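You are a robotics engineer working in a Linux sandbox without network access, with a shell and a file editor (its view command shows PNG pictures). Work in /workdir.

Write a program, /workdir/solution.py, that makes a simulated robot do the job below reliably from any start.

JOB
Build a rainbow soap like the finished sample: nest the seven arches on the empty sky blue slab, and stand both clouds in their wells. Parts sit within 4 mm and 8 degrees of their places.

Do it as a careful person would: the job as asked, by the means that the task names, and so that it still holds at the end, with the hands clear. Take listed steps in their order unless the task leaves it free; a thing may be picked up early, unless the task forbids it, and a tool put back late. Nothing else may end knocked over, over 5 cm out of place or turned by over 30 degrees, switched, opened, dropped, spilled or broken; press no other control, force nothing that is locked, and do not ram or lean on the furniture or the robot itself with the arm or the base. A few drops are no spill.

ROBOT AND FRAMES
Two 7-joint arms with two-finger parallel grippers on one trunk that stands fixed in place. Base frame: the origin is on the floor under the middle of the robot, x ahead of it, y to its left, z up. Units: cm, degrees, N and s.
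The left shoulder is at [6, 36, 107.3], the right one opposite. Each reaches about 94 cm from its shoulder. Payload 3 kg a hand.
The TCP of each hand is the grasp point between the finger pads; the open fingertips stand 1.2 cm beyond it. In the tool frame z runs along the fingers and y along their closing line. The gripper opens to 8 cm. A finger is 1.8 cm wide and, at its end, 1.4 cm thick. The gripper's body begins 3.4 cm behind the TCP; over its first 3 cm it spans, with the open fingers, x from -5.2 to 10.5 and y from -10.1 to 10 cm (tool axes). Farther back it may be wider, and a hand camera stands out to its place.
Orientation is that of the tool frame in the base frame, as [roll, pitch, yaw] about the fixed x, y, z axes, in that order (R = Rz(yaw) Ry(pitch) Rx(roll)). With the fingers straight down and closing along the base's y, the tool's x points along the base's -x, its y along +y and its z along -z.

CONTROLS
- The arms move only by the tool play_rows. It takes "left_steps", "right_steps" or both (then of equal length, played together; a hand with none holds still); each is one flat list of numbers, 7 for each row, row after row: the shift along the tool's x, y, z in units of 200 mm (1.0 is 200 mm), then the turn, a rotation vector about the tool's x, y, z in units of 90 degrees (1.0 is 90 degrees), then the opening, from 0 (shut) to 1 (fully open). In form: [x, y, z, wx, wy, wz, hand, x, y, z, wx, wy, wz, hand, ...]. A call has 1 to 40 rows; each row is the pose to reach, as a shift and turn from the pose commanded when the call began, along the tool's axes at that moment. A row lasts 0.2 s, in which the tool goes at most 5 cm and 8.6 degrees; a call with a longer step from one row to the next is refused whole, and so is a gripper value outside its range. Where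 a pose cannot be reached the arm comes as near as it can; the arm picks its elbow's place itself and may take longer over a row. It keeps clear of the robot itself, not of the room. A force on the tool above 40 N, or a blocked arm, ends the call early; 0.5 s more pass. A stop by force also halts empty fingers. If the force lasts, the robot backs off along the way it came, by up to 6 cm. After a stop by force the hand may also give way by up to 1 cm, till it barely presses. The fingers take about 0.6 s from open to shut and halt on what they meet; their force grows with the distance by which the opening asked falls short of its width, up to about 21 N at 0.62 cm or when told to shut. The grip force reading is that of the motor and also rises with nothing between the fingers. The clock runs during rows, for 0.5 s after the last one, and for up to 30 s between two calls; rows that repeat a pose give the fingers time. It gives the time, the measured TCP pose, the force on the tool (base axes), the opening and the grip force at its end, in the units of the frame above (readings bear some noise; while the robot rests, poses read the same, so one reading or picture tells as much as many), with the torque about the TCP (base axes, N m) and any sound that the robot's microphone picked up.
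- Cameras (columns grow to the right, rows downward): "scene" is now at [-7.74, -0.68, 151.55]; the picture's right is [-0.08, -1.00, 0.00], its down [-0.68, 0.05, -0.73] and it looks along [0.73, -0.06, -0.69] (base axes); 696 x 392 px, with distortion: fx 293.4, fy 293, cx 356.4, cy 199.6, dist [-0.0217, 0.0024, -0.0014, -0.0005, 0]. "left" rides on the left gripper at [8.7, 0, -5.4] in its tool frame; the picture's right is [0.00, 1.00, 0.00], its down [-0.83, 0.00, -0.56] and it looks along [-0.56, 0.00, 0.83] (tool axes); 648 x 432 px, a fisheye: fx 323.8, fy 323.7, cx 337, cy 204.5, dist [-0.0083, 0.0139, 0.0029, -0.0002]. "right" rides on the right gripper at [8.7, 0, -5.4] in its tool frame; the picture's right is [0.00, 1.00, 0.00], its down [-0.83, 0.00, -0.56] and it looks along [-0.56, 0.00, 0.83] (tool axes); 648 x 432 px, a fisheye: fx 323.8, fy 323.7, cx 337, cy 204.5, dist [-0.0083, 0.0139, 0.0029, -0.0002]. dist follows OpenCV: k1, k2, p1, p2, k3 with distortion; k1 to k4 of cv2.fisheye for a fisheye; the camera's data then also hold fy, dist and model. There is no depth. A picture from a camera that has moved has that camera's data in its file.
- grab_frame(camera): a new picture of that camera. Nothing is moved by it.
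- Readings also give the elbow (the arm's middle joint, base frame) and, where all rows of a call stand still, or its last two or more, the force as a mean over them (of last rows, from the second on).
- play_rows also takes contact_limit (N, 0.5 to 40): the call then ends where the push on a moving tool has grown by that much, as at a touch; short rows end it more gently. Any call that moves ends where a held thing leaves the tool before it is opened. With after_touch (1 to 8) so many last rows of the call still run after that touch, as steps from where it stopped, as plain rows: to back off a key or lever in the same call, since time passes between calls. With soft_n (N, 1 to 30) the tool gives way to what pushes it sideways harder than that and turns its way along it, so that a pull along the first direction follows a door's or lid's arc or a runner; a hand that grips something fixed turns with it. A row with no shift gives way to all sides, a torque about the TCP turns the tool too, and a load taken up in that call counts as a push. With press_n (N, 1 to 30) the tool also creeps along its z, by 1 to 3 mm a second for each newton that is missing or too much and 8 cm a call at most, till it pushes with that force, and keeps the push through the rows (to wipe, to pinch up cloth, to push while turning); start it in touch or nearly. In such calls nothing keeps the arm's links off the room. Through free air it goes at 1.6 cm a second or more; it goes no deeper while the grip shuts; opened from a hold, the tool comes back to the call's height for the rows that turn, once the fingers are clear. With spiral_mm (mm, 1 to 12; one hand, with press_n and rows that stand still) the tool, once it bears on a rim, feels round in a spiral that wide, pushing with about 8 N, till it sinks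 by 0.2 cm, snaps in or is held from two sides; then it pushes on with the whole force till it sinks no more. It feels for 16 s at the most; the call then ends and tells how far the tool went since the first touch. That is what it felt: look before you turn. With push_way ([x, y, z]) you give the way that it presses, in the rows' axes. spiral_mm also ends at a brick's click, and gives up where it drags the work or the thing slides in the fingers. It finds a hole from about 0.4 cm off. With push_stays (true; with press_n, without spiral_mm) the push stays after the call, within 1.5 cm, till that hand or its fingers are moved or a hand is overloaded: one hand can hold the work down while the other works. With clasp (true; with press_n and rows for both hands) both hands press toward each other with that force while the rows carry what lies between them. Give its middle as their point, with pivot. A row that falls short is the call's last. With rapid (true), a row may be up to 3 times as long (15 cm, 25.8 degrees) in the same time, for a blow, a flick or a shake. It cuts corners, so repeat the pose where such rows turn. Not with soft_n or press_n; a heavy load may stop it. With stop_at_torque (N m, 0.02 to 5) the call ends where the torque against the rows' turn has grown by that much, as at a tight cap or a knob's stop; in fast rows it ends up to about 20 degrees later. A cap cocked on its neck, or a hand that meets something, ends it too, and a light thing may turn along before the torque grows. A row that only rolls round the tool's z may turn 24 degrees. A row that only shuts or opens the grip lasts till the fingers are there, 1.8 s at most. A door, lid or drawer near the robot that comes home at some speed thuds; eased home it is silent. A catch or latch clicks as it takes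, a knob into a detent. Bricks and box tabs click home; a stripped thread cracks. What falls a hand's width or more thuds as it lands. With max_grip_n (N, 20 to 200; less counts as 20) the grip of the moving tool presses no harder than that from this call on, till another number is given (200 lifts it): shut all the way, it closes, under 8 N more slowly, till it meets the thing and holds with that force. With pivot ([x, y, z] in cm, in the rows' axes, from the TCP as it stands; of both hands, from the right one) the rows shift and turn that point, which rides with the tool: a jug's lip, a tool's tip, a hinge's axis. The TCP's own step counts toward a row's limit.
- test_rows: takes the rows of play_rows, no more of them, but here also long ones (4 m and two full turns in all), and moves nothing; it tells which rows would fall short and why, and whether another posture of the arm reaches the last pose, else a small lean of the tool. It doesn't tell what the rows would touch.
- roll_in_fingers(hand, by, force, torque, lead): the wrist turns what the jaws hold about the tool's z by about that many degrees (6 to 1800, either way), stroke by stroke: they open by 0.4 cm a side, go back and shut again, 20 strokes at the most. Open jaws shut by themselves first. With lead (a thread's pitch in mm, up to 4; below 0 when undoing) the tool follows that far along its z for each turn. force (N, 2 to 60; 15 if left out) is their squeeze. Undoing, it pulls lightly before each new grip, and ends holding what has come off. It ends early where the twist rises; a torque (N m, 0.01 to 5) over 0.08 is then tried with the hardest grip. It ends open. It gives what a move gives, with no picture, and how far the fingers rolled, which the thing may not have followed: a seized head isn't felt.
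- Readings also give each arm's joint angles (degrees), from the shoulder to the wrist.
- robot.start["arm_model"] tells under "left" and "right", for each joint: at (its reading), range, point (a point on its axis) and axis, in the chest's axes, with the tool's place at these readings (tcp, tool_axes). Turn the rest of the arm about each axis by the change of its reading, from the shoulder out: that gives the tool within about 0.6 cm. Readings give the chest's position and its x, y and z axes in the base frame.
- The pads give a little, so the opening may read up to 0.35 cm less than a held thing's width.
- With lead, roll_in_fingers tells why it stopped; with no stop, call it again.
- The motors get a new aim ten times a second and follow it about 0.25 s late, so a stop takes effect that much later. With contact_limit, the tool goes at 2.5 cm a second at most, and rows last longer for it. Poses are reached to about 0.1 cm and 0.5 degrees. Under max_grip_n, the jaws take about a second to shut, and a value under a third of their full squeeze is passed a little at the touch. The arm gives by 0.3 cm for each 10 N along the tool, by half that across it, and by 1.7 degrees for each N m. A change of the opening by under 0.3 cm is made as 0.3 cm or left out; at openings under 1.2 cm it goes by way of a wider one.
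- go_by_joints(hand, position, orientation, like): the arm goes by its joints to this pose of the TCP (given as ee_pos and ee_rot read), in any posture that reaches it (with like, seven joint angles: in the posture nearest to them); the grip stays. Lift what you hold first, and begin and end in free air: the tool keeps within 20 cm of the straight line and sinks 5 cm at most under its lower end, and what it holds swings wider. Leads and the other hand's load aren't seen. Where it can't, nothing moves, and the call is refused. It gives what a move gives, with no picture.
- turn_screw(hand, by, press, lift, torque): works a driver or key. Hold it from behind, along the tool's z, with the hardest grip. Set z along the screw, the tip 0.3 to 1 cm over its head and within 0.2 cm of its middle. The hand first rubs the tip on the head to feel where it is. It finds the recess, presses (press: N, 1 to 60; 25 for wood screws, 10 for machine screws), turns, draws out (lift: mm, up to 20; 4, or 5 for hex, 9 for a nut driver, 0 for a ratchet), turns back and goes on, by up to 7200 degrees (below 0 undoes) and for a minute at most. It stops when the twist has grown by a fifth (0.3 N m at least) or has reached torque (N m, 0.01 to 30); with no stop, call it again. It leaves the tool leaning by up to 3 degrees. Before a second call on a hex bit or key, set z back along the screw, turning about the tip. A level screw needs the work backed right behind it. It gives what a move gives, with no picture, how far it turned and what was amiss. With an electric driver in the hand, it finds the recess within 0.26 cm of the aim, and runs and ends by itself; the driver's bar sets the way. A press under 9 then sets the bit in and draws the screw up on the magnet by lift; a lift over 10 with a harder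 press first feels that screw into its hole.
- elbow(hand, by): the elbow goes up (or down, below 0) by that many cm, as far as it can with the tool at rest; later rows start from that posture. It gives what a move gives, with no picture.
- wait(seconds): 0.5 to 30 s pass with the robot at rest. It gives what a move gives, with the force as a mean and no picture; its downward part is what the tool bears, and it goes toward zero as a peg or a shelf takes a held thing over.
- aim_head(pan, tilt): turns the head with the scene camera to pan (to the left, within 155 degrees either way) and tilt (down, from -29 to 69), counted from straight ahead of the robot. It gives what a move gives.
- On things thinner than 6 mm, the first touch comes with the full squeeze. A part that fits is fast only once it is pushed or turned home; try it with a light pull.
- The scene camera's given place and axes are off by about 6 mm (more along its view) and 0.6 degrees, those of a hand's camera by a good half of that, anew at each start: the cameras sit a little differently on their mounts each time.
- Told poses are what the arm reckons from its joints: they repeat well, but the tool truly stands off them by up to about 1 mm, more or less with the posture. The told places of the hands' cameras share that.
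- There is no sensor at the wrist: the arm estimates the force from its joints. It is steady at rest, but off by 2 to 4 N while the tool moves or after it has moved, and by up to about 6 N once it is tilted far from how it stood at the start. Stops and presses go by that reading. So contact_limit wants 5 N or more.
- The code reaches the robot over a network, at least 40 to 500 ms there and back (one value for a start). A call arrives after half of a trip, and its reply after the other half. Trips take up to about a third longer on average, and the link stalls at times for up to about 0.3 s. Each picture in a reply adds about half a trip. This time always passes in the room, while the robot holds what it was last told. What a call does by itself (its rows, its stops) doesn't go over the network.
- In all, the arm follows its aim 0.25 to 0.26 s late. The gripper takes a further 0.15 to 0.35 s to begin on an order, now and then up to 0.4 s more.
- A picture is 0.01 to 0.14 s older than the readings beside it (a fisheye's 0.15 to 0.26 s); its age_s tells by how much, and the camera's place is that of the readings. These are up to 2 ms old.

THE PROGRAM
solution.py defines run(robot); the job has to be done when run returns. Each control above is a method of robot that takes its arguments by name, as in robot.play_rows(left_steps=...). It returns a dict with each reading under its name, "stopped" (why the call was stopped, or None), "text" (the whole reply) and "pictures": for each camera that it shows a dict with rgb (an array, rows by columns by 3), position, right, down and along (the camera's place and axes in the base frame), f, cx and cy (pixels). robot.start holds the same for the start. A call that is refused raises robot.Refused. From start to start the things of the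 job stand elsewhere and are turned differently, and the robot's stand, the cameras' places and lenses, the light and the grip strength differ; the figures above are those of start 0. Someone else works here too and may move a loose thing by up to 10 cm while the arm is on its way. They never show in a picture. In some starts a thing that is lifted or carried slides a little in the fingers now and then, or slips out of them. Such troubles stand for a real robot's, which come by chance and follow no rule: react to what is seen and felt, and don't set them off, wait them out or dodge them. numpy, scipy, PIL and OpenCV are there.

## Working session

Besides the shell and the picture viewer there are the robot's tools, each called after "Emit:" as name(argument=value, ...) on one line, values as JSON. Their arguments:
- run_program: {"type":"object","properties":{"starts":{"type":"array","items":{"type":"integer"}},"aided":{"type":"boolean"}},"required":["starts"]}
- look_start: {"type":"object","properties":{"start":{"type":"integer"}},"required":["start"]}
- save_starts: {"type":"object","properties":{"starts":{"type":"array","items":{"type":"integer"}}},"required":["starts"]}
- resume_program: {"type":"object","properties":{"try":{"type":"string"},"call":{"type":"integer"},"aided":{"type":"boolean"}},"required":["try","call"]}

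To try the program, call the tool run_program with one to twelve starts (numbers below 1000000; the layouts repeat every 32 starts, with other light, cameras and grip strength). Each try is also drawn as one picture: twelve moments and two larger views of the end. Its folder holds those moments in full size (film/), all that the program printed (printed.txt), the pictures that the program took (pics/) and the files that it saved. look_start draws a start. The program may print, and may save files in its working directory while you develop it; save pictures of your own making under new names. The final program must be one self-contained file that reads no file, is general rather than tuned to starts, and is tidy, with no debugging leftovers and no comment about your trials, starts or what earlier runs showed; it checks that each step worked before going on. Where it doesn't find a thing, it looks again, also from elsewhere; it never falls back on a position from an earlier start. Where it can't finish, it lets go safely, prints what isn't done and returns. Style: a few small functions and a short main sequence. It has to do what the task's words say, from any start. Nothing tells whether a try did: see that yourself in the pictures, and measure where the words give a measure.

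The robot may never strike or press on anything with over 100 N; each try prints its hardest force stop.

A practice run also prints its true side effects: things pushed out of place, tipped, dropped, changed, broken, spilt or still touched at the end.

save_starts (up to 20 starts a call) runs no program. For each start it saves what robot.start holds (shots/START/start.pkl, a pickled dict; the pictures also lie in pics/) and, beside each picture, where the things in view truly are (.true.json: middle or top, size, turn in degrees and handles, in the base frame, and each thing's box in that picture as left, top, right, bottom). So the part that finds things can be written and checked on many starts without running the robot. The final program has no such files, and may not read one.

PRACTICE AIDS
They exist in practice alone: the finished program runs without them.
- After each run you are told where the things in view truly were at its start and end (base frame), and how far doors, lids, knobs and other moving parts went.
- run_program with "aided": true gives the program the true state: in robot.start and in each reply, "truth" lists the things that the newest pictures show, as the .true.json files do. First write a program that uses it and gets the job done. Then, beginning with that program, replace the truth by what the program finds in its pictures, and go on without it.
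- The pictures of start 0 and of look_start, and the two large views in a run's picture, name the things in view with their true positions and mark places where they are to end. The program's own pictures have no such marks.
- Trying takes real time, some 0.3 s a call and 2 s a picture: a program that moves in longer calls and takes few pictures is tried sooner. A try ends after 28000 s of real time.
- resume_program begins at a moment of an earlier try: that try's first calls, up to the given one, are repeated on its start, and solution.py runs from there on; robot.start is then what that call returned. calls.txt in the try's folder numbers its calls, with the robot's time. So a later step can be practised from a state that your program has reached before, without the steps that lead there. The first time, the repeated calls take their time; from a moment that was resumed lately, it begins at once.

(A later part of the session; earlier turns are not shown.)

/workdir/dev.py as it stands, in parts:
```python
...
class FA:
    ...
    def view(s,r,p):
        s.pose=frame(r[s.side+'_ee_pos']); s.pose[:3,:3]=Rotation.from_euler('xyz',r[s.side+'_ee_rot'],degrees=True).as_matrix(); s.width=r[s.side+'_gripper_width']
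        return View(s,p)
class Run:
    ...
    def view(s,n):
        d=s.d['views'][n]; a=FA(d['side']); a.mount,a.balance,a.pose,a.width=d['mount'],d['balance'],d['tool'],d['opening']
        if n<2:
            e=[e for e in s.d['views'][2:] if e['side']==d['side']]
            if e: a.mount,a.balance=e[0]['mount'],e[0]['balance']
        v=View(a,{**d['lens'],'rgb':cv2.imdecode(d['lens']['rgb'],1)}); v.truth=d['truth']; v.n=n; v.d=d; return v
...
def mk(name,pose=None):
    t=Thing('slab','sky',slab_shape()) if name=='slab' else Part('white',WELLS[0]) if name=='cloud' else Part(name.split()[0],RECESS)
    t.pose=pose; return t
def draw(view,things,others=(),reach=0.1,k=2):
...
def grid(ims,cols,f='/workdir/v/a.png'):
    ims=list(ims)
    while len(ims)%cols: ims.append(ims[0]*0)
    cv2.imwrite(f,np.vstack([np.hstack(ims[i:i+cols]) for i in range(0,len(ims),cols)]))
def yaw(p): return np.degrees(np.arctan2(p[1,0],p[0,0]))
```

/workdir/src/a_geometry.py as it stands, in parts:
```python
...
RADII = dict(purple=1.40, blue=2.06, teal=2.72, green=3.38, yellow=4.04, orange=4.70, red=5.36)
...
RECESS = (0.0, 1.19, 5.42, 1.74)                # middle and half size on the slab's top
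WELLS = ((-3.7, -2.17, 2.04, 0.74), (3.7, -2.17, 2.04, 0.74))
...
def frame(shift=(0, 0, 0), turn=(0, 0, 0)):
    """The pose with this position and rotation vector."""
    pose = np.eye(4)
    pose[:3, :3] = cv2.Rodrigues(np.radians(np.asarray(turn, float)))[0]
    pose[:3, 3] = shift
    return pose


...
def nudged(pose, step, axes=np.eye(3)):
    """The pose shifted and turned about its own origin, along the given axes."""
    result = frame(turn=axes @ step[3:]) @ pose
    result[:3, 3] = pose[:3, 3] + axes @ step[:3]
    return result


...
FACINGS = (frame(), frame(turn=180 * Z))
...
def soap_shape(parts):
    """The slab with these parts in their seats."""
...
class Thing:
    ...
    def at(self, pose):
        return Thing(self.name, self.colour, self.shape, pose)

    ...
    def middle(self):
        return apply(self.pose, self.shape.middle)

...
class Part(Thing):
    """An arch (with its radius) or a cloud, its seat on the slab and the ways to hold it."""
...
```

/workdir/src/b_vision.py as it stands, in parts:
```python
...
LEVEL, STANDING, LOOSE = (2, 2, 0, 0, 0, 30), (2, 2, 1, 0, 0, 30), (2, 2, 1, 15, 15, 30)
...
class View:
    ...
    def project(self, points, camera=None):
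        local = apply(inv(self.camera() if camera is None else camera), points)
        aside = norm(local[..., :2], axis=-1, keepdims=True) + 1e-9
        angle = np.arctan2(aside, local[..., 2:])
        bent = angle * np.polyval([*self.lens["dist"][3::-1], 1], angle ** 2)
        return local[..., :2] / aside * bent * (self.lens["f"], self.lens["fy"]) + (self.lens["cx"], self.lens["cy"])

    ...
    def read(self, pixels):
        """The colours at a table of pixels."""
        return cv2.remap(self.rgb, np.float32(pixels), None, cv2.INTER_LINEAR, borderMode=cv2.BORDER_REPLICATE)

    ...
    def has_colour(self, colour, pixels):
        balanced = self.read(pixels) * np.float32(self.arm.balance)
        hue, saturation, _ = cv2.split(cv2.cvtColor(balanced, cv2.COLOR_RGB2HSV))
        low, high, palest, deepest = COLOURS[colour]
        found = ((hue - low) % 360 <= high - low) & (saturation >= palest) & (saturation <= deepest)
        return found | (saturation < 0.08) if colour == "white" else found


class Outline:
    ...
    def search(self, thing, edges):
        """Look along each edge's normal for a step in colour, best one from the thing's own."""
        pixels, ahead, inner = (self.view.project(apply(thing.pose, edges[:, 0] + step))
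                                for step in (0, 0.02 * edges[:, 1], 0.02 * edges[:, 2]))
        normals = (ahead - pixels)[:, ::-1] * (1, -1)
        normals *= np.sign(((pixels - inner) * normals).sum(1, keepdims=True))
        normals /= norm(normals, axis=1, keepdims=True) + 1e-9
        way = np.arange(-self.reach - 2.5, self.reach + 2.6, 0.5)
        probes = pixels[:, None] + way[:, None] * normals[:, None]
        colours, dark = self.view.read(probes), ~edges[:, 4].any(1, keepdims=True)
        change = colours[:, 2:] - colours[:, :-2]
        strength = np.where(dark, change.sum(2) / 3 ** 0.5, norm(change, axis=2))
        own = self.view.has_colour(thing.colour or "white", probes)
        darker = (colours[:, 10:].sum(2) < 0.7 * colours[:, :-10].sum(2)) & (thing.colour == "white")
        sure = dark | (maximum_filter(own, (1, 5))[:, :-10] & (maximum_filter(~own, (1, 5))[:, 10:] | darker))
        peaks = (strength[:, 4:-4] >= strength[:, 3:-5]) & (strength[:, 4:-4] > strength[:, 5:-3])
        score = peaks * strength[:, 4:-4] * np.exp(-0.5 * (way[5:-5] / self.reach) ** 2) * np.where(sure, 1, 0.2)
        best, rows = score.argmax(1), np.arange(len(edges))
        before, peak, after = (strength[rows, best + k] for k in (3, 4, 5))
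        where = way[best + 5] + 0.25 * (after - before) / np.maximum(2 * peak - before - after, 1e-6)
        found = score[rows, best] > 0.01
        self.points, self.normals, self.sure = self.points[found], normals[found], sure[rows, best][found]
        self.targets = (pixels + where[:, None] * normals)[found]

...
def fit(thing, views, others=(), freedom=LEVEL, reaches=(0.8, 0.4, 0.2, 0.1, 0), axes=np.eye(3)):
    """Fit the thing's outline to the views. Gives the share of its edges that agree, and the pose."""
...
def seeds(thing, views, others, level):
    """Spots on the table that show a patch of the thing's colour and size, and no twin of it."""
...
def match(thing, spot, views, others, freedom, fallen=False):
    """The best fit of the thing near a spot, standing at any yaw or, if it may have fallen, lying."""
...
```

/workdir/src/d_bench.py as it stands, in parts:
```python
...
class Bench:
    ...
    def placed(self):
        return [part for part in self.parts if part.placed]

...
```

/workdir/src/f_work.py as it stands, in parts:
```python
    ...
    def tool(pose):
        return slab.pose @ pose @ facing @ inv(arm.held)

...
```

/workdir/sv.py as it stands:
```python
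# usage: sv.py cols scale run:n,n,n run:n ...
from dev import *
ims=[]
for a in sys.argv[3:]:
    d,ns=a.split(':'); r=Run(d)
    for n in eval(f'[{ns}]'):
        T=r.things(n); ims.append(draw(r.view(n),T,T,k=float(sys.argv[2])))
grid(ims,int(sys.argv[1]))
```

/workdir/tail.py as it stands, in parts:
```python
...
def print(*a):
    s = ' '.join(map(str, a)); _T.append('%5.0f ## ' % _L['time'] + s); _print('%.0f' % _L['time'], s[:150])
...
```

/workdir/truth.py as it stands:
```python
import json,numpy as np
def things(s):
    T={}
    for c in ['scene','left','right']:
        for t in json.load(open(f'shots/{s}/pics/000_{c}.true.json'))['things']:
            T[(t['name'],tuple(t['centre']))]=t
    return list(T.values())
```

View /workdir/v/a.png

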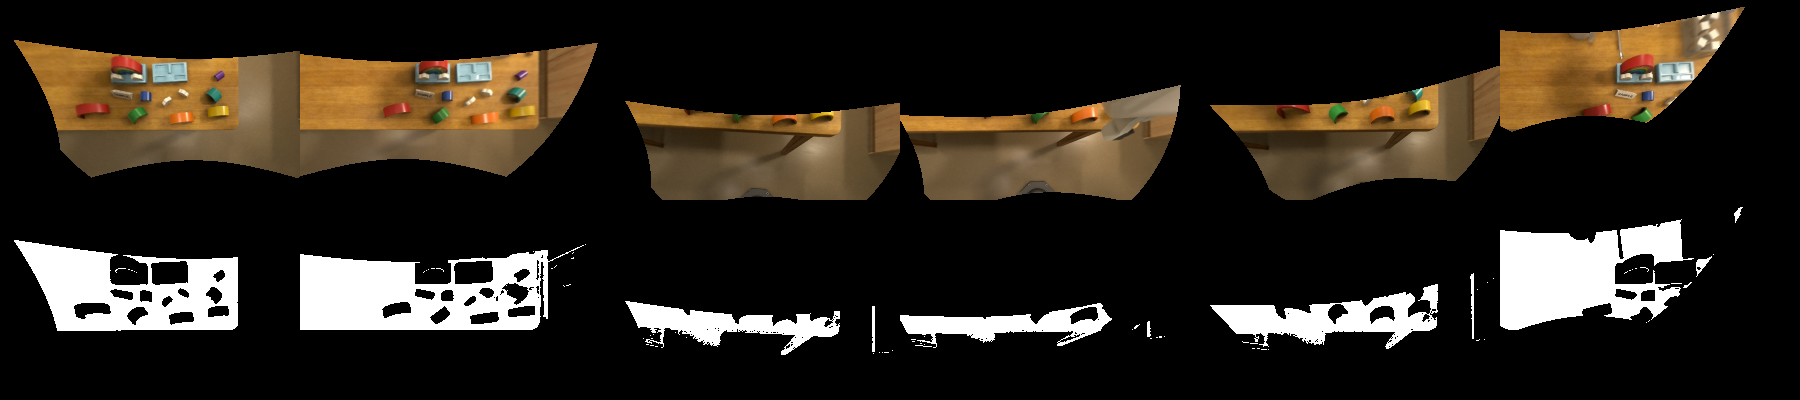

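```bash
cd /workdir && sed -n '21,86p' runs/013_start2/log.txt | grep -v "routes\|share"| cut -c1-170; python3 sv.py 2 1.4 013_start2:79,80,45,46
```

```text
   99 locate purple arch q0.97 [81.24 -26.23 76.02] 68.3 err [0.04 0.07 0.02] 0.3 tilt 0 v17
  102 locate purple arch q1.00 [81.21 -26.20 76.02] 68.1 err [0.01 0.10 0.02] 0.1 tilt 0 v18
  106 taken purple arch q0.00 [81.04 -26.13 76.02] 67.8 err [-0.16 0.17 0.02] -0.2 tilt 0 ('right', 3.37)
  109 load purple arch q1.00 [80.37 -10.06 83.94] 101.3 err [-0.03 0.14 0.04] 0.3 tilt 0 [-0.05 -0.00 0.02 -0.01 -0.00 -0.03] v19
  109 locate slab q0.94 [79.31 -10.28 76.02] -78.0 err [0.01 0.02 0.02] 0.0 tilt 0 v19
  112 load purple arch q1.00 [80.40 -10.08 79.83] 101.3 err [-0.00 0.12 0.03] 0.3 tilt 0 [0.01 -0.00 -0.01 0.01 0.00 -0.00] v20
  112 locate slab q0.99 [79.26 -10.26 76.02] -77.9 err [-0.04 0.04 0.02] 0.1 tilt 0 v20
  118 seated purple arch q0.00 [80.16 -10.12 77.56] 101.7 [0.04 0.16 -0.17 -0.10 0.20 0.43]
  122 locate slab q1.00 [78.99 -10.36 76.02] -78.4 err [-0.01 0.04 0.02] -0.4 tilt 0 v21
  122 verify purple arch q0.94 [80.19 -10.18 77.42] -78.7 err [-0.01 0.03 0.02] -0.7 tilt 0 [0.07 0.03 0.01 -0.18 -0.88 -0.24] v21
  126 locate blue arch q0.94 [71.90 1.48 76.02] 94.2 err [-0.00 0.08 0.05] 0.2 tilt 0 v22
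  129 locate blue arch q0.95 [71.89 1.50 76.02] 94.0 err [-0.01 0.10 0.05] -0.0 tilt 0 v23
  133 taken blue arch q0.00 [71.88 1.50 76.02] 93.4 err [-0.02 0.10 0.05] -0.6 tilt 0 ('right', 3.37)
  136 load blue arch q0.92 [80.01 -10.18 83.99] 101.0 err [0.01 0.12 0.02] -0.0 tilt 0 [-0.02 -0.00 0.01 -0.03 0.00 0.12] v24
  136 locate slab q0.96 [78.97 -10.33 76.02] -78.3 err [-0.03 0.07 0.02] -0.3 tilt 0 v24
  139 load blue arch q0.85 [80.05 -10.15 79.80] 101.5 err [0.05 0.15 0.03] -0.5 tilt 0 [0.02 -0.00 -0.02 -0.22 0.00 0.18] v25
  139 locate slab q0.91 [78.95 -10.33 76.02] -78.1 err [-0.05 0.07 0.02] -0.1 tilt 0 v25
  145 seated blue arch q0.00 [79.92 -10.14 77.64] 101.4 [-0.05 0.08 -0.24 0.13 0.00 0.49]
  148 locate slab q0.93 [78.68 -10.36 76.02] -78.1 err [-0.02 0.14 0.02] -0.1 tilt 0 v26
  148 verify blue arch q0.91 [79.92 -10.13 77.38] -78.4 err [0.02 0.10 0.01] -0.4 tilt 0 [0.03 0.07 -0.03 -0.34 -1.64 -0.31] v26
  156 locate teal arch q0.94 [72.93 -26.75 76.02] -21.1 err [0.03 0.05 -0.02] -0.1 tilt 0 v27
  159 locate teal arch q0.97 [72.95 -26.75 76.02] -21.0 err [0.05 0.05 -0.02] -0.0 tilt 0 v28
  163 taken teal arch q0.00 [72.92 -26.84 76.02] -21.4 err [0.02 -0.03 -0.02] -0.4 tilt 0 ('right', 3.35)
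  166 load teal arch q0.79 [79.77 -10.17 83.96] -78.2 err [-0.03 0.03 0.02] -0.2 tilt 0 [-0.04 -0.00 0.01 -0.10 -0.00 0.13] v29
  166 locate slab q0.79 [78.74 -10.66 76.02] -78.2 err [0.04 -0.16 0.02] -0.2 tilt 0 v29
  170 load teal arch q0.80 [79.75 -10.42 79.87] -78.5 err [-0.05 0.09 0.03] -0.5 tilt 0 [0.06 -0.00 -0.05 -0.01 -0.00 0.23] v30
  170 locate slab q0.86 [78.67 -10.40 76.02] -78.1 err [-0.03 0.10 0.02] -0.1 tilt 0 v30
  176 seated teal arch q0.00 [79.58 -10.24 77.60] -78.8 [-0.03 -0.14 -0.20 0.00 -0.10 0.65]
  179 locate slab q0.88 [78.38 -10.44 76.02] -78.3 err [-0.02 0.06 0.02] -0.3 tilt 0 v31
  179 verify teal arch q0.87 [79.58 -10.27 77.37] -79.0 err [-0.02 0.04 -0.07] 0.0 tilt 0 [0.08 0.02 -0.04 -0.13 -0.60 -0.72] v31
  187 locate green arch q1.00 [64.26 -0.25 75.91] 90.4 err [-0.03 0.14 -0.10] 0.4 tilt 0 v32
  190 locate green arch q0.86 [64.22 -0.25 75.91] 90.4 err [-0.07 0.15 -0.10] 0.4 tilt 0 v33
  194 taken green arch q0.00 [64.18 -0.25 75.91] 89.7 err [-0.11 0.15 -0.10] -0.3 tilt 0 ('right', 3.37)
  201 load green arch q0.78 [79.40 -10.25 84.08] -78.0 err [0.01 -0.05 -0.03] -0.0 tilt 3 [-0.01 -0.00 -0.09 -0.31 0.00 0.48] v34
  201 locate slab q0.82 [78.39 -10.65 76.02] -78.4 err [-0.01 -0.15 0.02] -0.4 tilt 0 v34
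  204 load green arch q0.88 [79.39 -10.42 79.82] -78.6 err [-0.01 -0.02 0.01] -0.6 tilt 3 [0.06 -0.00 -0.02 0.08 -0.00 0.26] v35
  204 locate slab q0.89 [78.36 -10.45 76.02] -78.2 err [-0.04 0.05 0.02] -0.2 tilt 0 v35
  210 seated green arch q0.00 [79.22 -10.27 77.60] -78.6 [0.02 -0.19 -0.21 -0.00 -0.15 0.37]
  214 locate slab q0.89 [78.11 -10.49 76.02] -76.7 err [0.01 0.11 0.02] 0.3 tilt 0 v36
  214 verify green arch q0.90 [79.32 -10.31 77.34] -77.1 err [0.02 0.05 -0.07] -0.1 tilt 0 [0.10 0.03 -0.07 -0.42 -1.81 -0.36] v36
  221 locate yellow arch q0.91 [65.10 -28.68 76.02] 69.3 err [-0.00 0.02 0.04] 0.3 tilt 0 v37
  224 locate yellow arch q1.00 [65.09 -28.68 76.02] 69.3 err [-0.01 0.02 0.04] 0.3 tilt 0 v38
  228 taken yellow arch q0.00 [64.81 -28.57 76.02] 68.8 err [-0.29 0.13 0.04] -0.2 tilt 0 ('right', 3.35)
  234 load yellow arch q0.91 [79.08 -10.29 83.90] -76.1 err [0.01 0.02 -0.08] 0.9 tilt 2 [-0.04 -0.00 0.04 -0.78 0.00 0.99] v39
  234 locate slab q0.83 [78.15 -10.69 76.02] -76.9 err [0.05 -0.09 0.02] 0.1 tilt 0 v39
  237 load yellow arch q0.96 [79.16 -10.42 79.99] -76.5 err [0.07 0.08 0.01] 0.5 tilt 2 [0.06 -0.00 -0.13 -0.20 0.00 0.61] v40
  237 locate slab q0.88 [78.12 -10.48 76.02] -76.8 err [0.02 0.12 0.02] 0.2 tilt 0 v40
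  244 seated yellow arch q0.00 [79.05 -10.26 77.61] -77.3 [-0.00 -0.11 -0.22 0.10 -0.00 0.50]
  247 locate slab q0.89 [77.82 -10.60 76.02] -76.8 err [0.02 0.10 0.02] 0.2 tilt 0 v41
  247 verify yellow arch q0.90 [78.99 -10.42 77.31] -77.4 err [-0.01 0.05 -0.07] -0.4 tilt 0 [0.08 -0.01 -0.10 -0.40 -1.71 -0.54] v41
  255 locate orange arch q0.98 [63.62 -13.85 76.02] 104.0 err [0.02 0.05 -0.03] 0.0 tilt 0 v42
  258 locate orange arch q0.97 [63.60 -13.86 76.02] 104.0 err [0.00 0.04 -0.03] -0.0 tilt 0 v43
  261 taken orange arch q0.00 [63.45 -13.90 76.02] 103.3 err [-0.14 0.01 -0.03] -0.7 tilt 0 ('right', 3.35)
  268 load orange arch q0.95 [78.87 -10.33 83.91] -76.7 err [0.09 0.08 -0.04] 0.3 tilt 1 [-0.03 -0.00 0.02 -0.36 0.00 0.44] v44
  268 locate slab q0.84 [77.86 -10.76 76.02] -76.9 err [0.06 -0.06 0.02] 0.1 tilt 0 v44
  272 load orange arch q0.96 [78.91 -10.56 79.89] -76.8 err [0.03 0.05 0.04] 0.2 tilt 1 [0.00 -0.00 -0.03 -0.45 0.00 0.27] v45
  272 locate slab q0.78 [77.87 -10.81 76.02] -76.8 err [0.07 -0.11 0.02] 0.2 tilt 0 v45
  278 seated orange arch q0.00 [78.76 -10.61 77.70] -77.3 [0.02 -0.13 -0.32 0.30 -0.30 0.46]
  281 locate slab q0.87 [77.60 -10.62 76.02] -76.3 err [-0.00 0.08 0.02] -0.3 tilt 0 v46
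```

View /workdir/v/a.png

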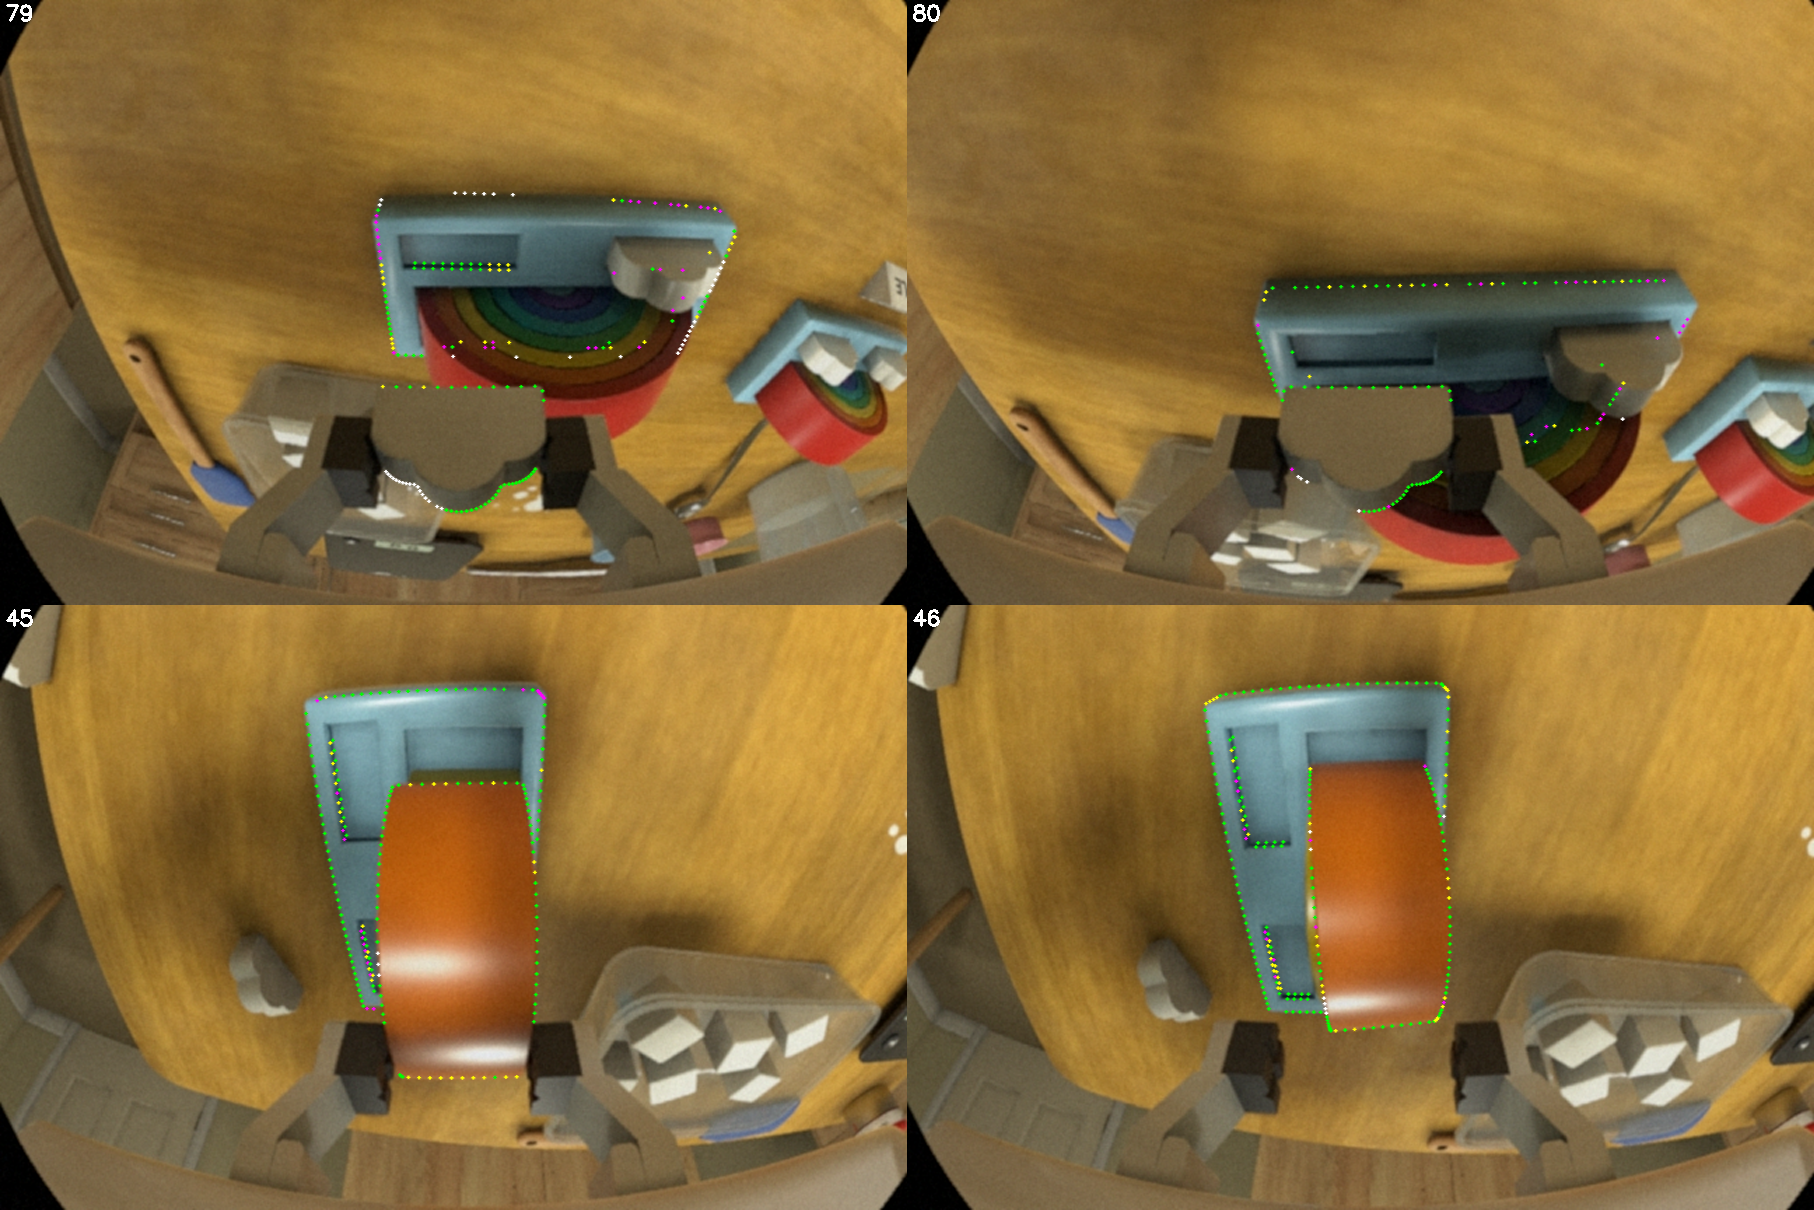

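```bash
cd /workdir && grep -v "share\|locate [a-z]* arch\|load\|taken" runs/013_start6/log.txt | sed -n '12,75p' | cut -c1-150; python3 - <<'E'
from dev import *
r=Run('013_start2')
for n,x,ys in ((80,400,range(188,228,2)),(79,400,range(134,166,2))):
    v=r.view(n); c=v.rgb[list(ys),x]*np.float32(v.arm.balance); h=cv2.cvtColor(c[None],cv2.COLOR_RGB2HSV)[0]
    print(n,' '.join('%d:%d/%.2f/%.2f'%(y,*k) for y,k in zip(ys,h)))
E
```

```text
   41 inspect slab q0.89 [78.52 -3.99 76.00] 91.2 err [0.02 0.01 0.00] 0.2 tilt 0 left v3
   62 inspect slab q0.75 [78.49 -3.97 76.03] 91.1 err [-0.01 0.03 0.03] 0.1 tilt 0 right v6
   62 pull slab q0.00 [-11.89 -5.25 0.00]
   62 shift purple arch q7.00 [61.00 -26.00 76.01] 90.0 err [-7.50 -25.50 0.01] 71.0 tilt 0 (np.float64(0.58), 'right')
  100 shift teal arch q9.00 [71.00 -20.00 76.01] 0.0 err [-3.50 -2.20 -0.03] 15.0 tilt 0 (np.float64(0.09), 'right')
  126 shift yellow arch q14.00 [69.00 34.00 76.01] 0.0 err [4.70 50.80 0.03] -61.0 tilt 0 (np.float64(0.29), 'left')
  164 shift orange arch q15.00 [69.00 40.00 76.01] 0.0 err [6.00 45.30 -0.04] -87.0 tilt 0 (np.float64(0.08), 'left')
  192 shift cloud q20.00 [61.00 -20.00 76.01] 0.0 err [-8.90 -13.60 0.04] 80.0 tilt 0 (np.float64(0.07), 'right')
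  203 locate cloud q0.94 [69.93 -6.40 76.01] -79.7 err [0.03 0.00 0.04] 0.3 tilt 0 v20
  206 locate cloud q0.82 [69.98 -6.40 76.01] -79.9 err [0.08 -0.00 0.04] 0.1 tilt 0 v21
  230 locate slab q0.85 [78.52 -3.94 76.01] 91.1 err [0.02 0.06 0.01] 0.1 tilt 0 v23
  238 ##    STOP stopped in row 14 (right hand): the force on the tool changed by as much as was asked; the commanded pose now lies on the row's line,
  238 ## Trouble: the right hand was stopped on its way.
  246 search red arch q0.89 [61.14 24.04 76.01] 93.6 err [-0.06 0.04 -0.01] -0.4 tilt 0 []
  246 pull slab q0.00 [-11.89 -5.26 0.00]
  257 locate slab q0.17 [78.76 -4.05 76.01] 92.7 err [4.16 1.55 0.01] 1.7 tilt 0 v26
  257 ## Trouble: the slab is not where it was.
  265 search slab q0.69 [74.70 -5.52 75.98] 91.1 err [0.10 0.08 -0.02] 0.1 tilt 0 [0.12, 0.18]
  285 inspect slab q0.92 [74.60 -5.51 76.01] 91.2 err [-0.00 0.09 0.01] 0.2 tilt 0 left v30
  305 inspect slab q0.91 [74.61 -5.54 76.04] 91.1 err [0.01 0.06 0.04] 0.1 tilt 0 right v33
  305 pull slab q0.00 [-7.31 -3.25 0.00]
  315 locate slab q0.84 [74.62 -5.55 76.03] 91.2 err [0.02 0.05 0.03] 0.2 tilt 0 v35
  322 ##    STOP stopped in row 8 (right hand): the force on the tool changed by as much as was asked; the commanded pose now lies on the row's line, 
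  322 ## Trouble: the right hand was stopped on its way.
  330 pull slab q0.00 [-7.31 -3.25 0.00]
  344 locate slab q0.26 [74.30 -6.01 76.03] 94.6 err [1.30 0.19 0.03] 3.6 tilt 0 v38
  344 ## Trouble: the slab is not where it was.
  351 search slab q0.74 [73.08 -6.14 76.05] 91.4 err [0.08 0.06 0.05] 0.4 tilt 0 [0.0, 0.07]
  371 inspect slab q0.92 [72.95 -6.16 76.05] 91.2 err [-0.05 0.04 0.05] 0.2 tilt 0 left v42
  391 inspect slab q0.89 [72.97 -6.13 76.06] 91.2 err [-0.03 0.07 0.06] 0.2 tilt 0 right v45
  391 pull slab q0.00 [-6.39 -2.85 0.00]
  401 locate slab q0.87 [72.96 -6.13 76.05] 91.3 err [-0.04 0.07 0.05] 0.3 tilt 0 v47
  415 locate slab q0.96 [66.68 -8.75 76.05] 91.5 err [-0.02 0.05 0.05] 0.5 tilt 0 v48
  415 routes purple arch q6.00 [(0.5, 'right', 0), (1.19, 'right', 8)]
  433 locate slab q0.92 [66.68 -8.77 76.05] 91.4 err [-0.02 0.03 0.05] 0.4 tilt 0 v51
  437 locate slab q0.98 [66.68 -8.75 76.05] 91.4 err [-0.02 0.05 0.05] 0.4 tilt 0 v52
  444 seated purple arch q0.00 [65.30 -8.71 77.44] 91.3 [-0.09 0.07 -0.02 0.20 0.20 0.06]
  447 locate slab q0.99 [66.51 -8.73 76.05] 91.2 err [0.01 -0.03 0.05] 0.2 tilt 0 v53
  447 verify purple arch q0.94 [65.31 -8.72 77.39] 90.5 err [0.01 -0.03 -0.01] -0.5 tilt 0 [0.03 0.01 -0.06 -0.01 -0.35 -0.68] v53
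  447 routes blue arch q11.00 [(1.11, 'left', 0), (1.28, 'left', 8)]
  471 locate slab q0.90 [66.51 -8.69 76.05] 91.3 err [0.01 0.01 0.05] 0.3 tilt 0 v56
  474 locate slab q0.77 [66.54 -8.79 76.05] 91.3 err [0.04 -0.09 0.05] 0.3 tilt 0 v57
  482 seated blue arch q0.00 [65.37 -8.65 77.40] -88.4 [0.15 0.13 0.02 -0.30 0.30 -0.33]
  486 locate slab q0.83 [66.57 -8.68 76.05] 90.8 err [-0.03 0.02 0.05] -0.2 tilt 0 v58
  486 verify blue arch q0.94 [65.37 -8.73 77.38] 90.3 err [-0.03 -0.01 0.01] 0.3 tilt 0 [-0.03 0.01 -0.07 0.01 0.93 -0.52] v58
  486 routes teal arch q10.00 [(1.03, 'right', 0), (1.22, 'right', 8)]
  510 locate slab q0.90 [66.57 -8.71 76.05] 90.8 err [-0.03 -0.01 0.05] -0.2 tilt 0 v61
  514 locate slab q0.93 [66.58 -8.71 76.05] 90.7 err [-0.02 -0.01 0.05] -0.3 tilt 0 v62
  521 seated teal arch q0.00 [65.24 -8.68 77.42] 90.8 [-0.04 0.04 0.00 0.10 0.00 -0.09]
  525 locate slab q0.97 [66.40 -8.72 76.05] 90.5 err [0.00 -0.02 0.05] -0.5 tilt 0 v63
  525 verify teal arch q0.96 [65.23 -8.60 77.34] 90.9 err [0.03 0.08 -0.10] -0.1 tilt 0 [0.14 -0.02 -0.11 -0.00 -0.75 0.33] v63
  525 routes green arch q19.00 [(1.05, 'right', 0), (1.07, 'left', 0)]
  543 locate slab q0.90 [66.39 -8.73 76.05] 90.5 err [-0.01 -0.03 0.05] -0.5 tilt 0 v66
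  547 locate slab q0.94 [66.41 -8.73 76.05] 90.4 err [0.01 -0.03 0.05] -0.6 tilt 0 v67
  554 seated green arch q0.00 [65.04 -8.70 77.41] 90.5 [-0.03 0.06 0.01 -0.00 -0.10 -0.08]
  558 locate slab q0.94 [66.27 -8.73 76.05] 90.6 err [-0.03 -0.03 0.05] -0.4 tilt 0 v68
  558 verify green arch q0.95 [65.02 -8.70 77.34] 90.6 err [0.02 0.03 -0.07] -0.4 tilt 0 [0.05 0.05 -0.10 0.01 0.84 0.02] v68
  558 routes yellow arch q7.00 [(1.25, 'left', 0), (1.41, 'left', 8)]
  581 locate slab q0.89 [66.25 -8.66 76.05] 90.6 err [-0.05 0.04 0.05] -0.4 tilt 0 v71
  584 locate slab q0.79 [66.29 -8.95 76.05] 90.8 err [-0.01 -0.25 0.05] -0.2 tilt 0 v72
  592 seated yellow arch q0.00 [65.10 -8.82 77.39] -89.1 [0.14 0.12 0.03 0.00 0.10 -0.14]
  595 locate slab q0.84 [66.16 -8.72 76.05] 90.8 err [0.06 0.08 0.05] -0.2 tilt 0 v73
  595 verify yellow arch q0.96 [64.99 -8.83 77.39] 90.7 err [-0.01 -0.08 0.01] -0.3 tilt 0 [-0.09 -0.02 -0.06 -0.02 -1.47 -0.10] v73
  595 routes orange arch q8.00 [(1.86, 'left', 0), (1.97, 'left', 38)]
80 188:37/0.67/0.38 190:37/0.67/0.37 192:39/0.65/0.35 194:40/0.60/0.28 196:45/0.50/0.20 198:56/0.35/0.18 200:66/0.32/0.18 202:65/0.27/0.20 204:69/0.24/0.21 206:75/0.21/0.23 208:78/0.20/0.25 210:85/0.17/0.27 212:92/0.15/0.28 214:109/0.12/0.30 216:116/0.12/0.31 218:127/0.12/0.32 220:139/0.14/0.33 222:159/0.15/0.33 224:170/0.18/0.33 226:174/0.19/0.31
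79 134:36/0.66/0.38 136:36/0.61/0.37 138:39/0.54/0.31 140:44/0.42/0.24 142:52/0.32/0.22 144:58/0.28/0.23 146:71/0.21/0.25 148:90/0.15/0.27 150:128/0.11/0.31 152:153/0.14/0.34 154:178/0.17/0.38 156:193/0.24/0.46 158:198/0.26/0.53 160:200/0.28/0.53 162:199/0.31/0.48 164:199/0.33/0.46
```

```bash
cd /workdir && python3 - <<'E'
from dev import *
r=Run('013_start2'); g=mk('green arch',frame((64.3,-.3,76.05),90*Z))
ims=[]
for n in (0,1):
    v=r.view(n); c=np.int32(v.project(g.middle())*4); im=draw(v,[g],[],0,4); ims.append(im[c[1]-150:c[1]+150,c[0]-200:c[0]+200])
r=Run('013_start13'); g=mk('red arch',frame((70.4,21,76.05),102*Z))
for n in (0,1):
    v=r.view(n); c=np.int32(v.project(g.middle())*4); im=draw(v,[g],[],0,4); ims.append(im[c[1]-150:c[1]+150,c[0]-200:c[0]+200])
grid([cv2.resize(i,(400,300)) for i in ims],4)
E
```

```text
(no output)
```

View /workdir/v/a.png

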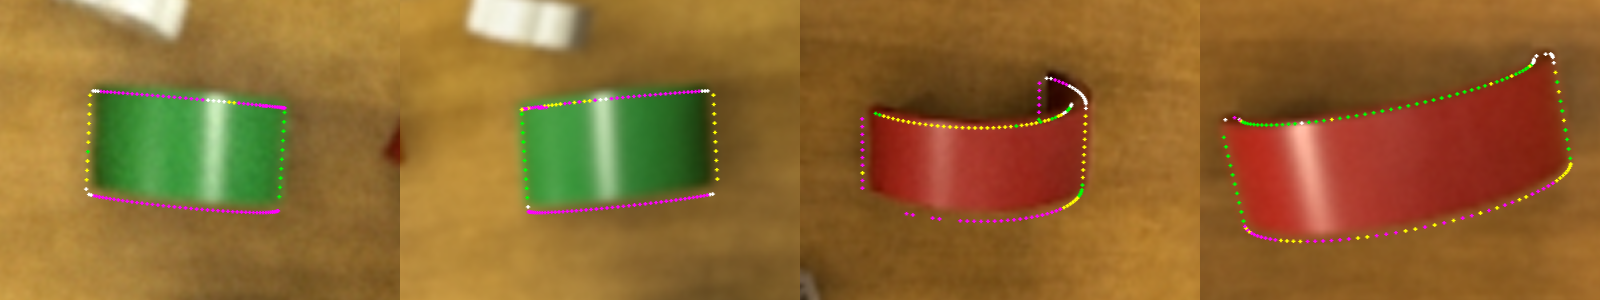

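```bash
cd /workdir && cat > ev_slab.py <<'E'
# replay slab fits
from dev import *
import dev
def cases(pats):
    for d in sorted(sum([glob.glob(f'runs/{p}*') for p in pats],[])):
        r=Run(d[5:]); parts=[Part(c,RECESS) for c in RADII]+[Part('white',w) for w in WELLS]; prev=None; placed=[]
        L=r.d['log']
        for i,(tag,name,q,pose,n) in enumerate(L):
            if tag=='verify' and q>.42:
                p=[p for p in parts if p.name==name and p not in placed]
                if p and L[i-1][0]=='locate' : placed.append(p[0])
            if tag=='locate' and name=='slab' and prev is not None and q>.3:
                v=r.view(n); oth=[]
                if v.d['load']: oth.append(mk(v.d['load'],v.tool@v.d['held']))
                elif L[i-1][0]=='seated': oth.append(mk(L[i-1][1],L[i-1][3]))
                t=[t for t in v.truth if 'slab' in t['name']][0]
                start=frame((*t['centre'][:2],pose[2,3]),t['yaw']*Z)
                if abs((t['yaw']-yaw(pose)+180)%360-180)>90: start=start@FACINGS[1]
                yield d[5:],n,v,Thing('slab','sky',soap_shape(placed),start),oth
            if name=='slab' and pose is not None: prev=pose
if __name__=='__main__':
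    rng=np.random.default_rng(0); R={}
    for d,n,v,s,oth in cases(sys.argv[1:]):
        q,p=fit(s.at(nudged(s.pose,np.r_[rng.normal(0,.2,2),0,0,0,rng.normal(0,.7)])),[v],oth)
        e=(p-s.pose)[:3,3]@v.tool[:3,:3]; R.setdefault((d,v.arm.side),[]).append([*e[:2],(yaw(p)-yaw(s.pose)+90)%180-90,q,n])
    A=[]
    for k,a in R.items():
        a=np.array(a); m=np.median(a,0); dev_=np.abs(a[:,:2]-m[:2]).max(1); A+=list(dev_)
        print(*k,len(a),'med',m[:4],'sd',a.std(0)[:3],'minq %.2f'%a[:,3].min(),'bad',[(int(x[4]),*x[:2].round(2).tolist()) for x,dd in zip(a,dev_) if dd>.15])
    print('rms',np.sqrt(np.mean(np.square(A))))
E
python3 ev_slab.py 010 011 013_start2 013_start6
```

```text
010_start3 right 27 med [ 0.01 -0.1  -0.02  0.93] sd [0.06 0.04 0.31] minq 0.81 bad []
011_start12 right 27 med [ 0.04 -0.01  0.05  0.93] sd [0.04 0.03 0.49] minq 0.60 bad [(57, -0.13, -0.05)]
011_start14 right 27 med [-0.04  0.01 -0.07  0.93] sd [0.1  0.04 0.74] minq 0.54 bad [(52, -0.24, -0.02), (57, -0.21, -0.05), (58, -0.46, -0.04)]
011_start2 right 21 med [-0.05 -0.02 -0.02  0.87] sd [0.1  0.05 0.83] minq 0.28 bad [(8, -0.26, -0.03), (39, -0.23, 0.03), (46, -0.03, -0.19)]
011_start4 right 9 med [-0.14  0.02 -0.59  0.88] sd [0.1  0.03 0.72] minq 0.42 bad [(59, -0.45, 0.04)]
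011_start4 left 18 med [-0.18 -0.01 -0.23  0.82] sd [0.1  0.04 0.19] minq 0.76 bad [(28, 0.0, -0.05), (34, -0.01, -0.06), (48, 0.02, 0.04), (55, -0.0, -0.06)]
011_start5 right 14 med [-0.06 -0.03  0.27  0.83] sd [0.09 0.03 0.24] minq 0.75 bad [(20, -0.22, 0.02)]
011_start6 right 18 med [-0.01  0.01 -0.6   0.92] sd [0.02 0.03 0.22] minq 0.83 bad []
011_start6 left 3 med [-0.27 -0.04  0.27  0.7 ] sd [0.1  0.02 0.15] minq 0.68 bad [(44, -0.07, -0.05)]
013_start2 right 36 med [-0.07  0.   -0.05  0.87] sd [0.11 0.05 0.89] minq 0.49 bad [(30, 0.11, -0.01), (36, 0.11, 0.03), (40, 0.11, 0.05), (41, 0.09, 0.04), (46, 0.08, 0.02), (54, 0.08, 0.02), (80, -0.33, -0.05), (90, -0.28, -0.09)]
013_start6 right 19 med [-0.01  0.02  0.09  0.91] sd [0.04 0.03 0.33] minq 0.84 bad []
013_start6 left 12 med [-0.   -0.02 -0.11  0.83] sd [0.11 0.03 0.23] minq 0.76 bad [(72, -0.25, -0.01), (82, -0.26, -0.02)]
rms 0.09098403334281208
```

```bash
cd /workdir && python3 - <<'E'
p='src/b_vision.py'; s=open(p).read()
old=s[s.index('        own = self.view.has_colour(thing.colour or "white", probes)'):s.index('        peaks = (strength')]
new='''        own = self.view.has_colour(thing.colour or "white", probes)
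        if thing.colour == "sky":                         # its sides are grey in the shade
            own |= self.view.has_colour("white", probes)
        darker = (colours[:, 10:].sum(2) < 0.7 * colours[:, :-10].sum(2)) & (thing.colour == "white")
        sure = dark | (maximum_filter(own, (1, 5))[:, :-10] & (maximum_filter(~own, (1, 5))[:, 10:] | darker))
'''
s=s.replace(old,new); open(p,'w').write(s)
E
python3 ev_slab.py 010 011 013_start2 013_start6
```

```text
010_start3 right 27 med [ 0.01 -0.1   0.05  0.95] sd [0.06 0.04 0.31] minq 0.86 bad []
011_start12 right 27 med [ 0.04 -0.01  0.11  0.93] sd [0.03 0.03 0.29] minq 0.88 bad []
011_start14 right 27 med [-0.04  0.02 -0.07  0.95] sd [0.03 0.04 0.25] minq 0.84 bad []
011_start2 right 21 med [ 0.03 -0.01 -0.02  0.95] sd [0.07 0.04 0.34] minq 0.89 bad [(14, -0.16, 0.01), (15, -0.14, 0.03)]
011_start4 right 9 med [-0.11  0.02 -0.59  0.95] sd [0.05 0.03 0.3 ] minq 0.77 bad []
011_start4 left 18 med [ 0.01 -0.01 -0.21  0.91] sd [0.04 0.04 0.18] minq 0.69 bad []
011_start5 right 14 med [ 0.01 -0.02  0.3   0.95] sd [0.04 0.03 0.25] minq 0.90 bad []
011_start6 right 18 med [-0.01  0.01 -0.6   0.92] sd [0.02 0.03 0.22] minq 0.83 bad []
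011_start6 left 3 med [-0.05 -0.03  0.26  0.91] sd [0.03 0.02 0.15] minq 0.87 bad []
013_start2 right 36 med [-0.03  0.   -0.04  0.93] sd [0.08 0.05 0.23] minq 0.83 bad [(39, 0.13, 0.03)]
013_start6 right 19 med [-0.01  0.02  0.05  0.96] sd [0.04 0.03 0.33] minq 0.89 bad []
013_start6 left 12 med [ 0.02 -0.02 -0.1   0.88] sd [0.04 0.03 0.23] minq 0.85 bad []
rms 0.06021237644665378
```

```bash
cd /workdir && cat > ev_search.py <<'E'
from dev import *
from truth import things
import time
for d in sorted(sum([glob.glob(f'runs/{p}*') for p in sys.argv[1:]],[])):
    r=Run(d[5:]); views=[r.view(0),r.view(1)]; T=views[1].truth; L=r.d['log']
    table=[p for t,n,q,p,k in L if n=='slab'][0][2,3]
    sample=Thing('sample','sky',soap_shape([Part(c,RECESS) for c in RADII]+[Part('white',w) for w in WELLS]),[p for t,n,q,p,k in L if n=='sample'][0])
    out=[];fa=[]
    for c in ['white',*RADII]:
        p=Part(c,RECESS if c!='white' else WELLS[0]); tr=[t for t in T if ('cloud' if c=='white' else c+' soap') in t['name']]
        good=[];bad=[(0,0)]
        for spot in seeds(p,views,[sample],table):
            q,pose=match(p,spot,views,[sample],LEVEL)
            q2=np.mean([fit(p.at(pose),[v],[sample],(.2,.2,0,0,0,1),(.4,.2,0))[0] for v in views])
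            (good if min([norm(pose[:2,3]-t['centre'][:2]) for t in tr]+[9])<1 else bad).append((q,q2))
        out+=['%s %d/%d'%(c[:2],100*a,100*b) for a,b in good] or [c[:2]+' --']; fa.append(np.max(bad,0))
    print(d[5:],*out,'| false white',fa[0],'arch',np.max(fa[1:],0),flush=True)
E
time python3 ev_search.py 010 011 012 013
```

```text
010_start3 wh 88/96 wh 75/89 pu 74/74 bl 65/80 te 52/66 gr 82/89 ye 56/65 or 80/90 re 84/87 | false white [0.53 0.63] arch [0.1  0.13]
011_start12 wh 57/57 wh 79/87 pu 64/64 bl 64/74 te 50/52 gr 59/77 ye 72/75 or 57/87 re 63/86 | false white [0.65 0.75] arch [0.12 0.14]
011_start14 wh 73/86 wh 81/90 pu 72/75 bl 78/81 te 74/74 gr 76/90 ye 75/82 or 82/94 re 73/86 | false white [0.67 0.67] arch [0.13 0.15]
011_start2 wh 58/78 wh 81/85 pu 62/66 bl 74/74 te 63/72 gr 86/92 ye 77/81 or 83/91 re 71/86 | false white [0.62 0.66] arch [0.15 0.19]
011_start4 wh 92/90 wh 91/91 pu 90/84 bl 92/94 te 96/97 gr 94/92 ye 90/91 or 97/98 re 91/92 | false white [0.68 0.68] arch [0.09 0.11]
011_start5 wh 62/75 wh 85/91 pu 66/77 bl 59/87 te 71/77 gr 60/89 ye 60/90 or 67/92 re 50/88 | false white [0.56 0.65] arch [0.1 0.1]
011_start6 wh 79/93 wh 59/84 pu 69/83 bl 79/88 te 77/82 gr 76/84 ye 66/87 or 69/96 re 88/93 | false white [0.67 0.73] arch [0.09 0.13]
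012_start10 wh 93/92 wh 93/92 pu 83/84 bl 95/94 te 74/75 gr 91/92 ye 93/92 or 86/91 re 92/92 | false white [0.64 0.66] arch [0.16 0.17]
012_start11 wh 89/91 wh 72/90 pu 69/84 bl 74/95 te 78/94 gr 83/95 ye 50/62 or 63/88 re 72/85 | false white [0.71 0.73] arch [0.18 0.2 ]
012_start15 wh 73/92 wh 62/91 pu 79/90 bl 73/85 te 75/83 gr 67/93 ye 83/89 or 79/97 re 58/70 | false white [0.56 0.69] arch [0.13 0.13]
012_start5 wh 77/85 wh 91/92 pu 67/66 bl 72/86 te 69/72 gr 78/88 ye 87/90 or 88/94 re 61/86 | false white [0.69 0.77] arch [0.09 0.09]
012_start7 wh 93/94 wh 87/96 pu 83/76 bl 73/82 te 58/61 gr 79/89 ye 57/58 or 84/94 re 73/80 | false white [0.57 0.64] arch [0.13 0.12]
012_start8 wh 93/94 wh 88/90 pu 81/83 bl 93/93 te 67/67 gr 76/75 ye 88/89 or 95/96 re 82/84 | false white [0.73 0.73] arch [0.13 0.12]
013_start13 wh 86/89 wh 88/89 pu 63/63 bl 74/70 te 57/56 gr 87/83 ye 85/85 or 93/93 re 70/82 | false white [0.63 0.62] arch [0.08 0.08]
013_start2 wh 74/77 wh 83/84 pu 65/65 bl 71/80 te 71/74 gr 90/91 ye 78/80 or 92/92 re 81/86 | false white [0.67 0.68] arch [0.19 0.2 ]
013_start6 wh 86/92 wh 58/85 pu 71/83 bl 80/86 te 81/84 gr 81/82 ye 67/86 or 79/96 re 89/92 | false white [0.7  0.74] arch [0.11 0.12]
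real	2m36.364s
user	2m31.240s
sys	0m0.894s
```

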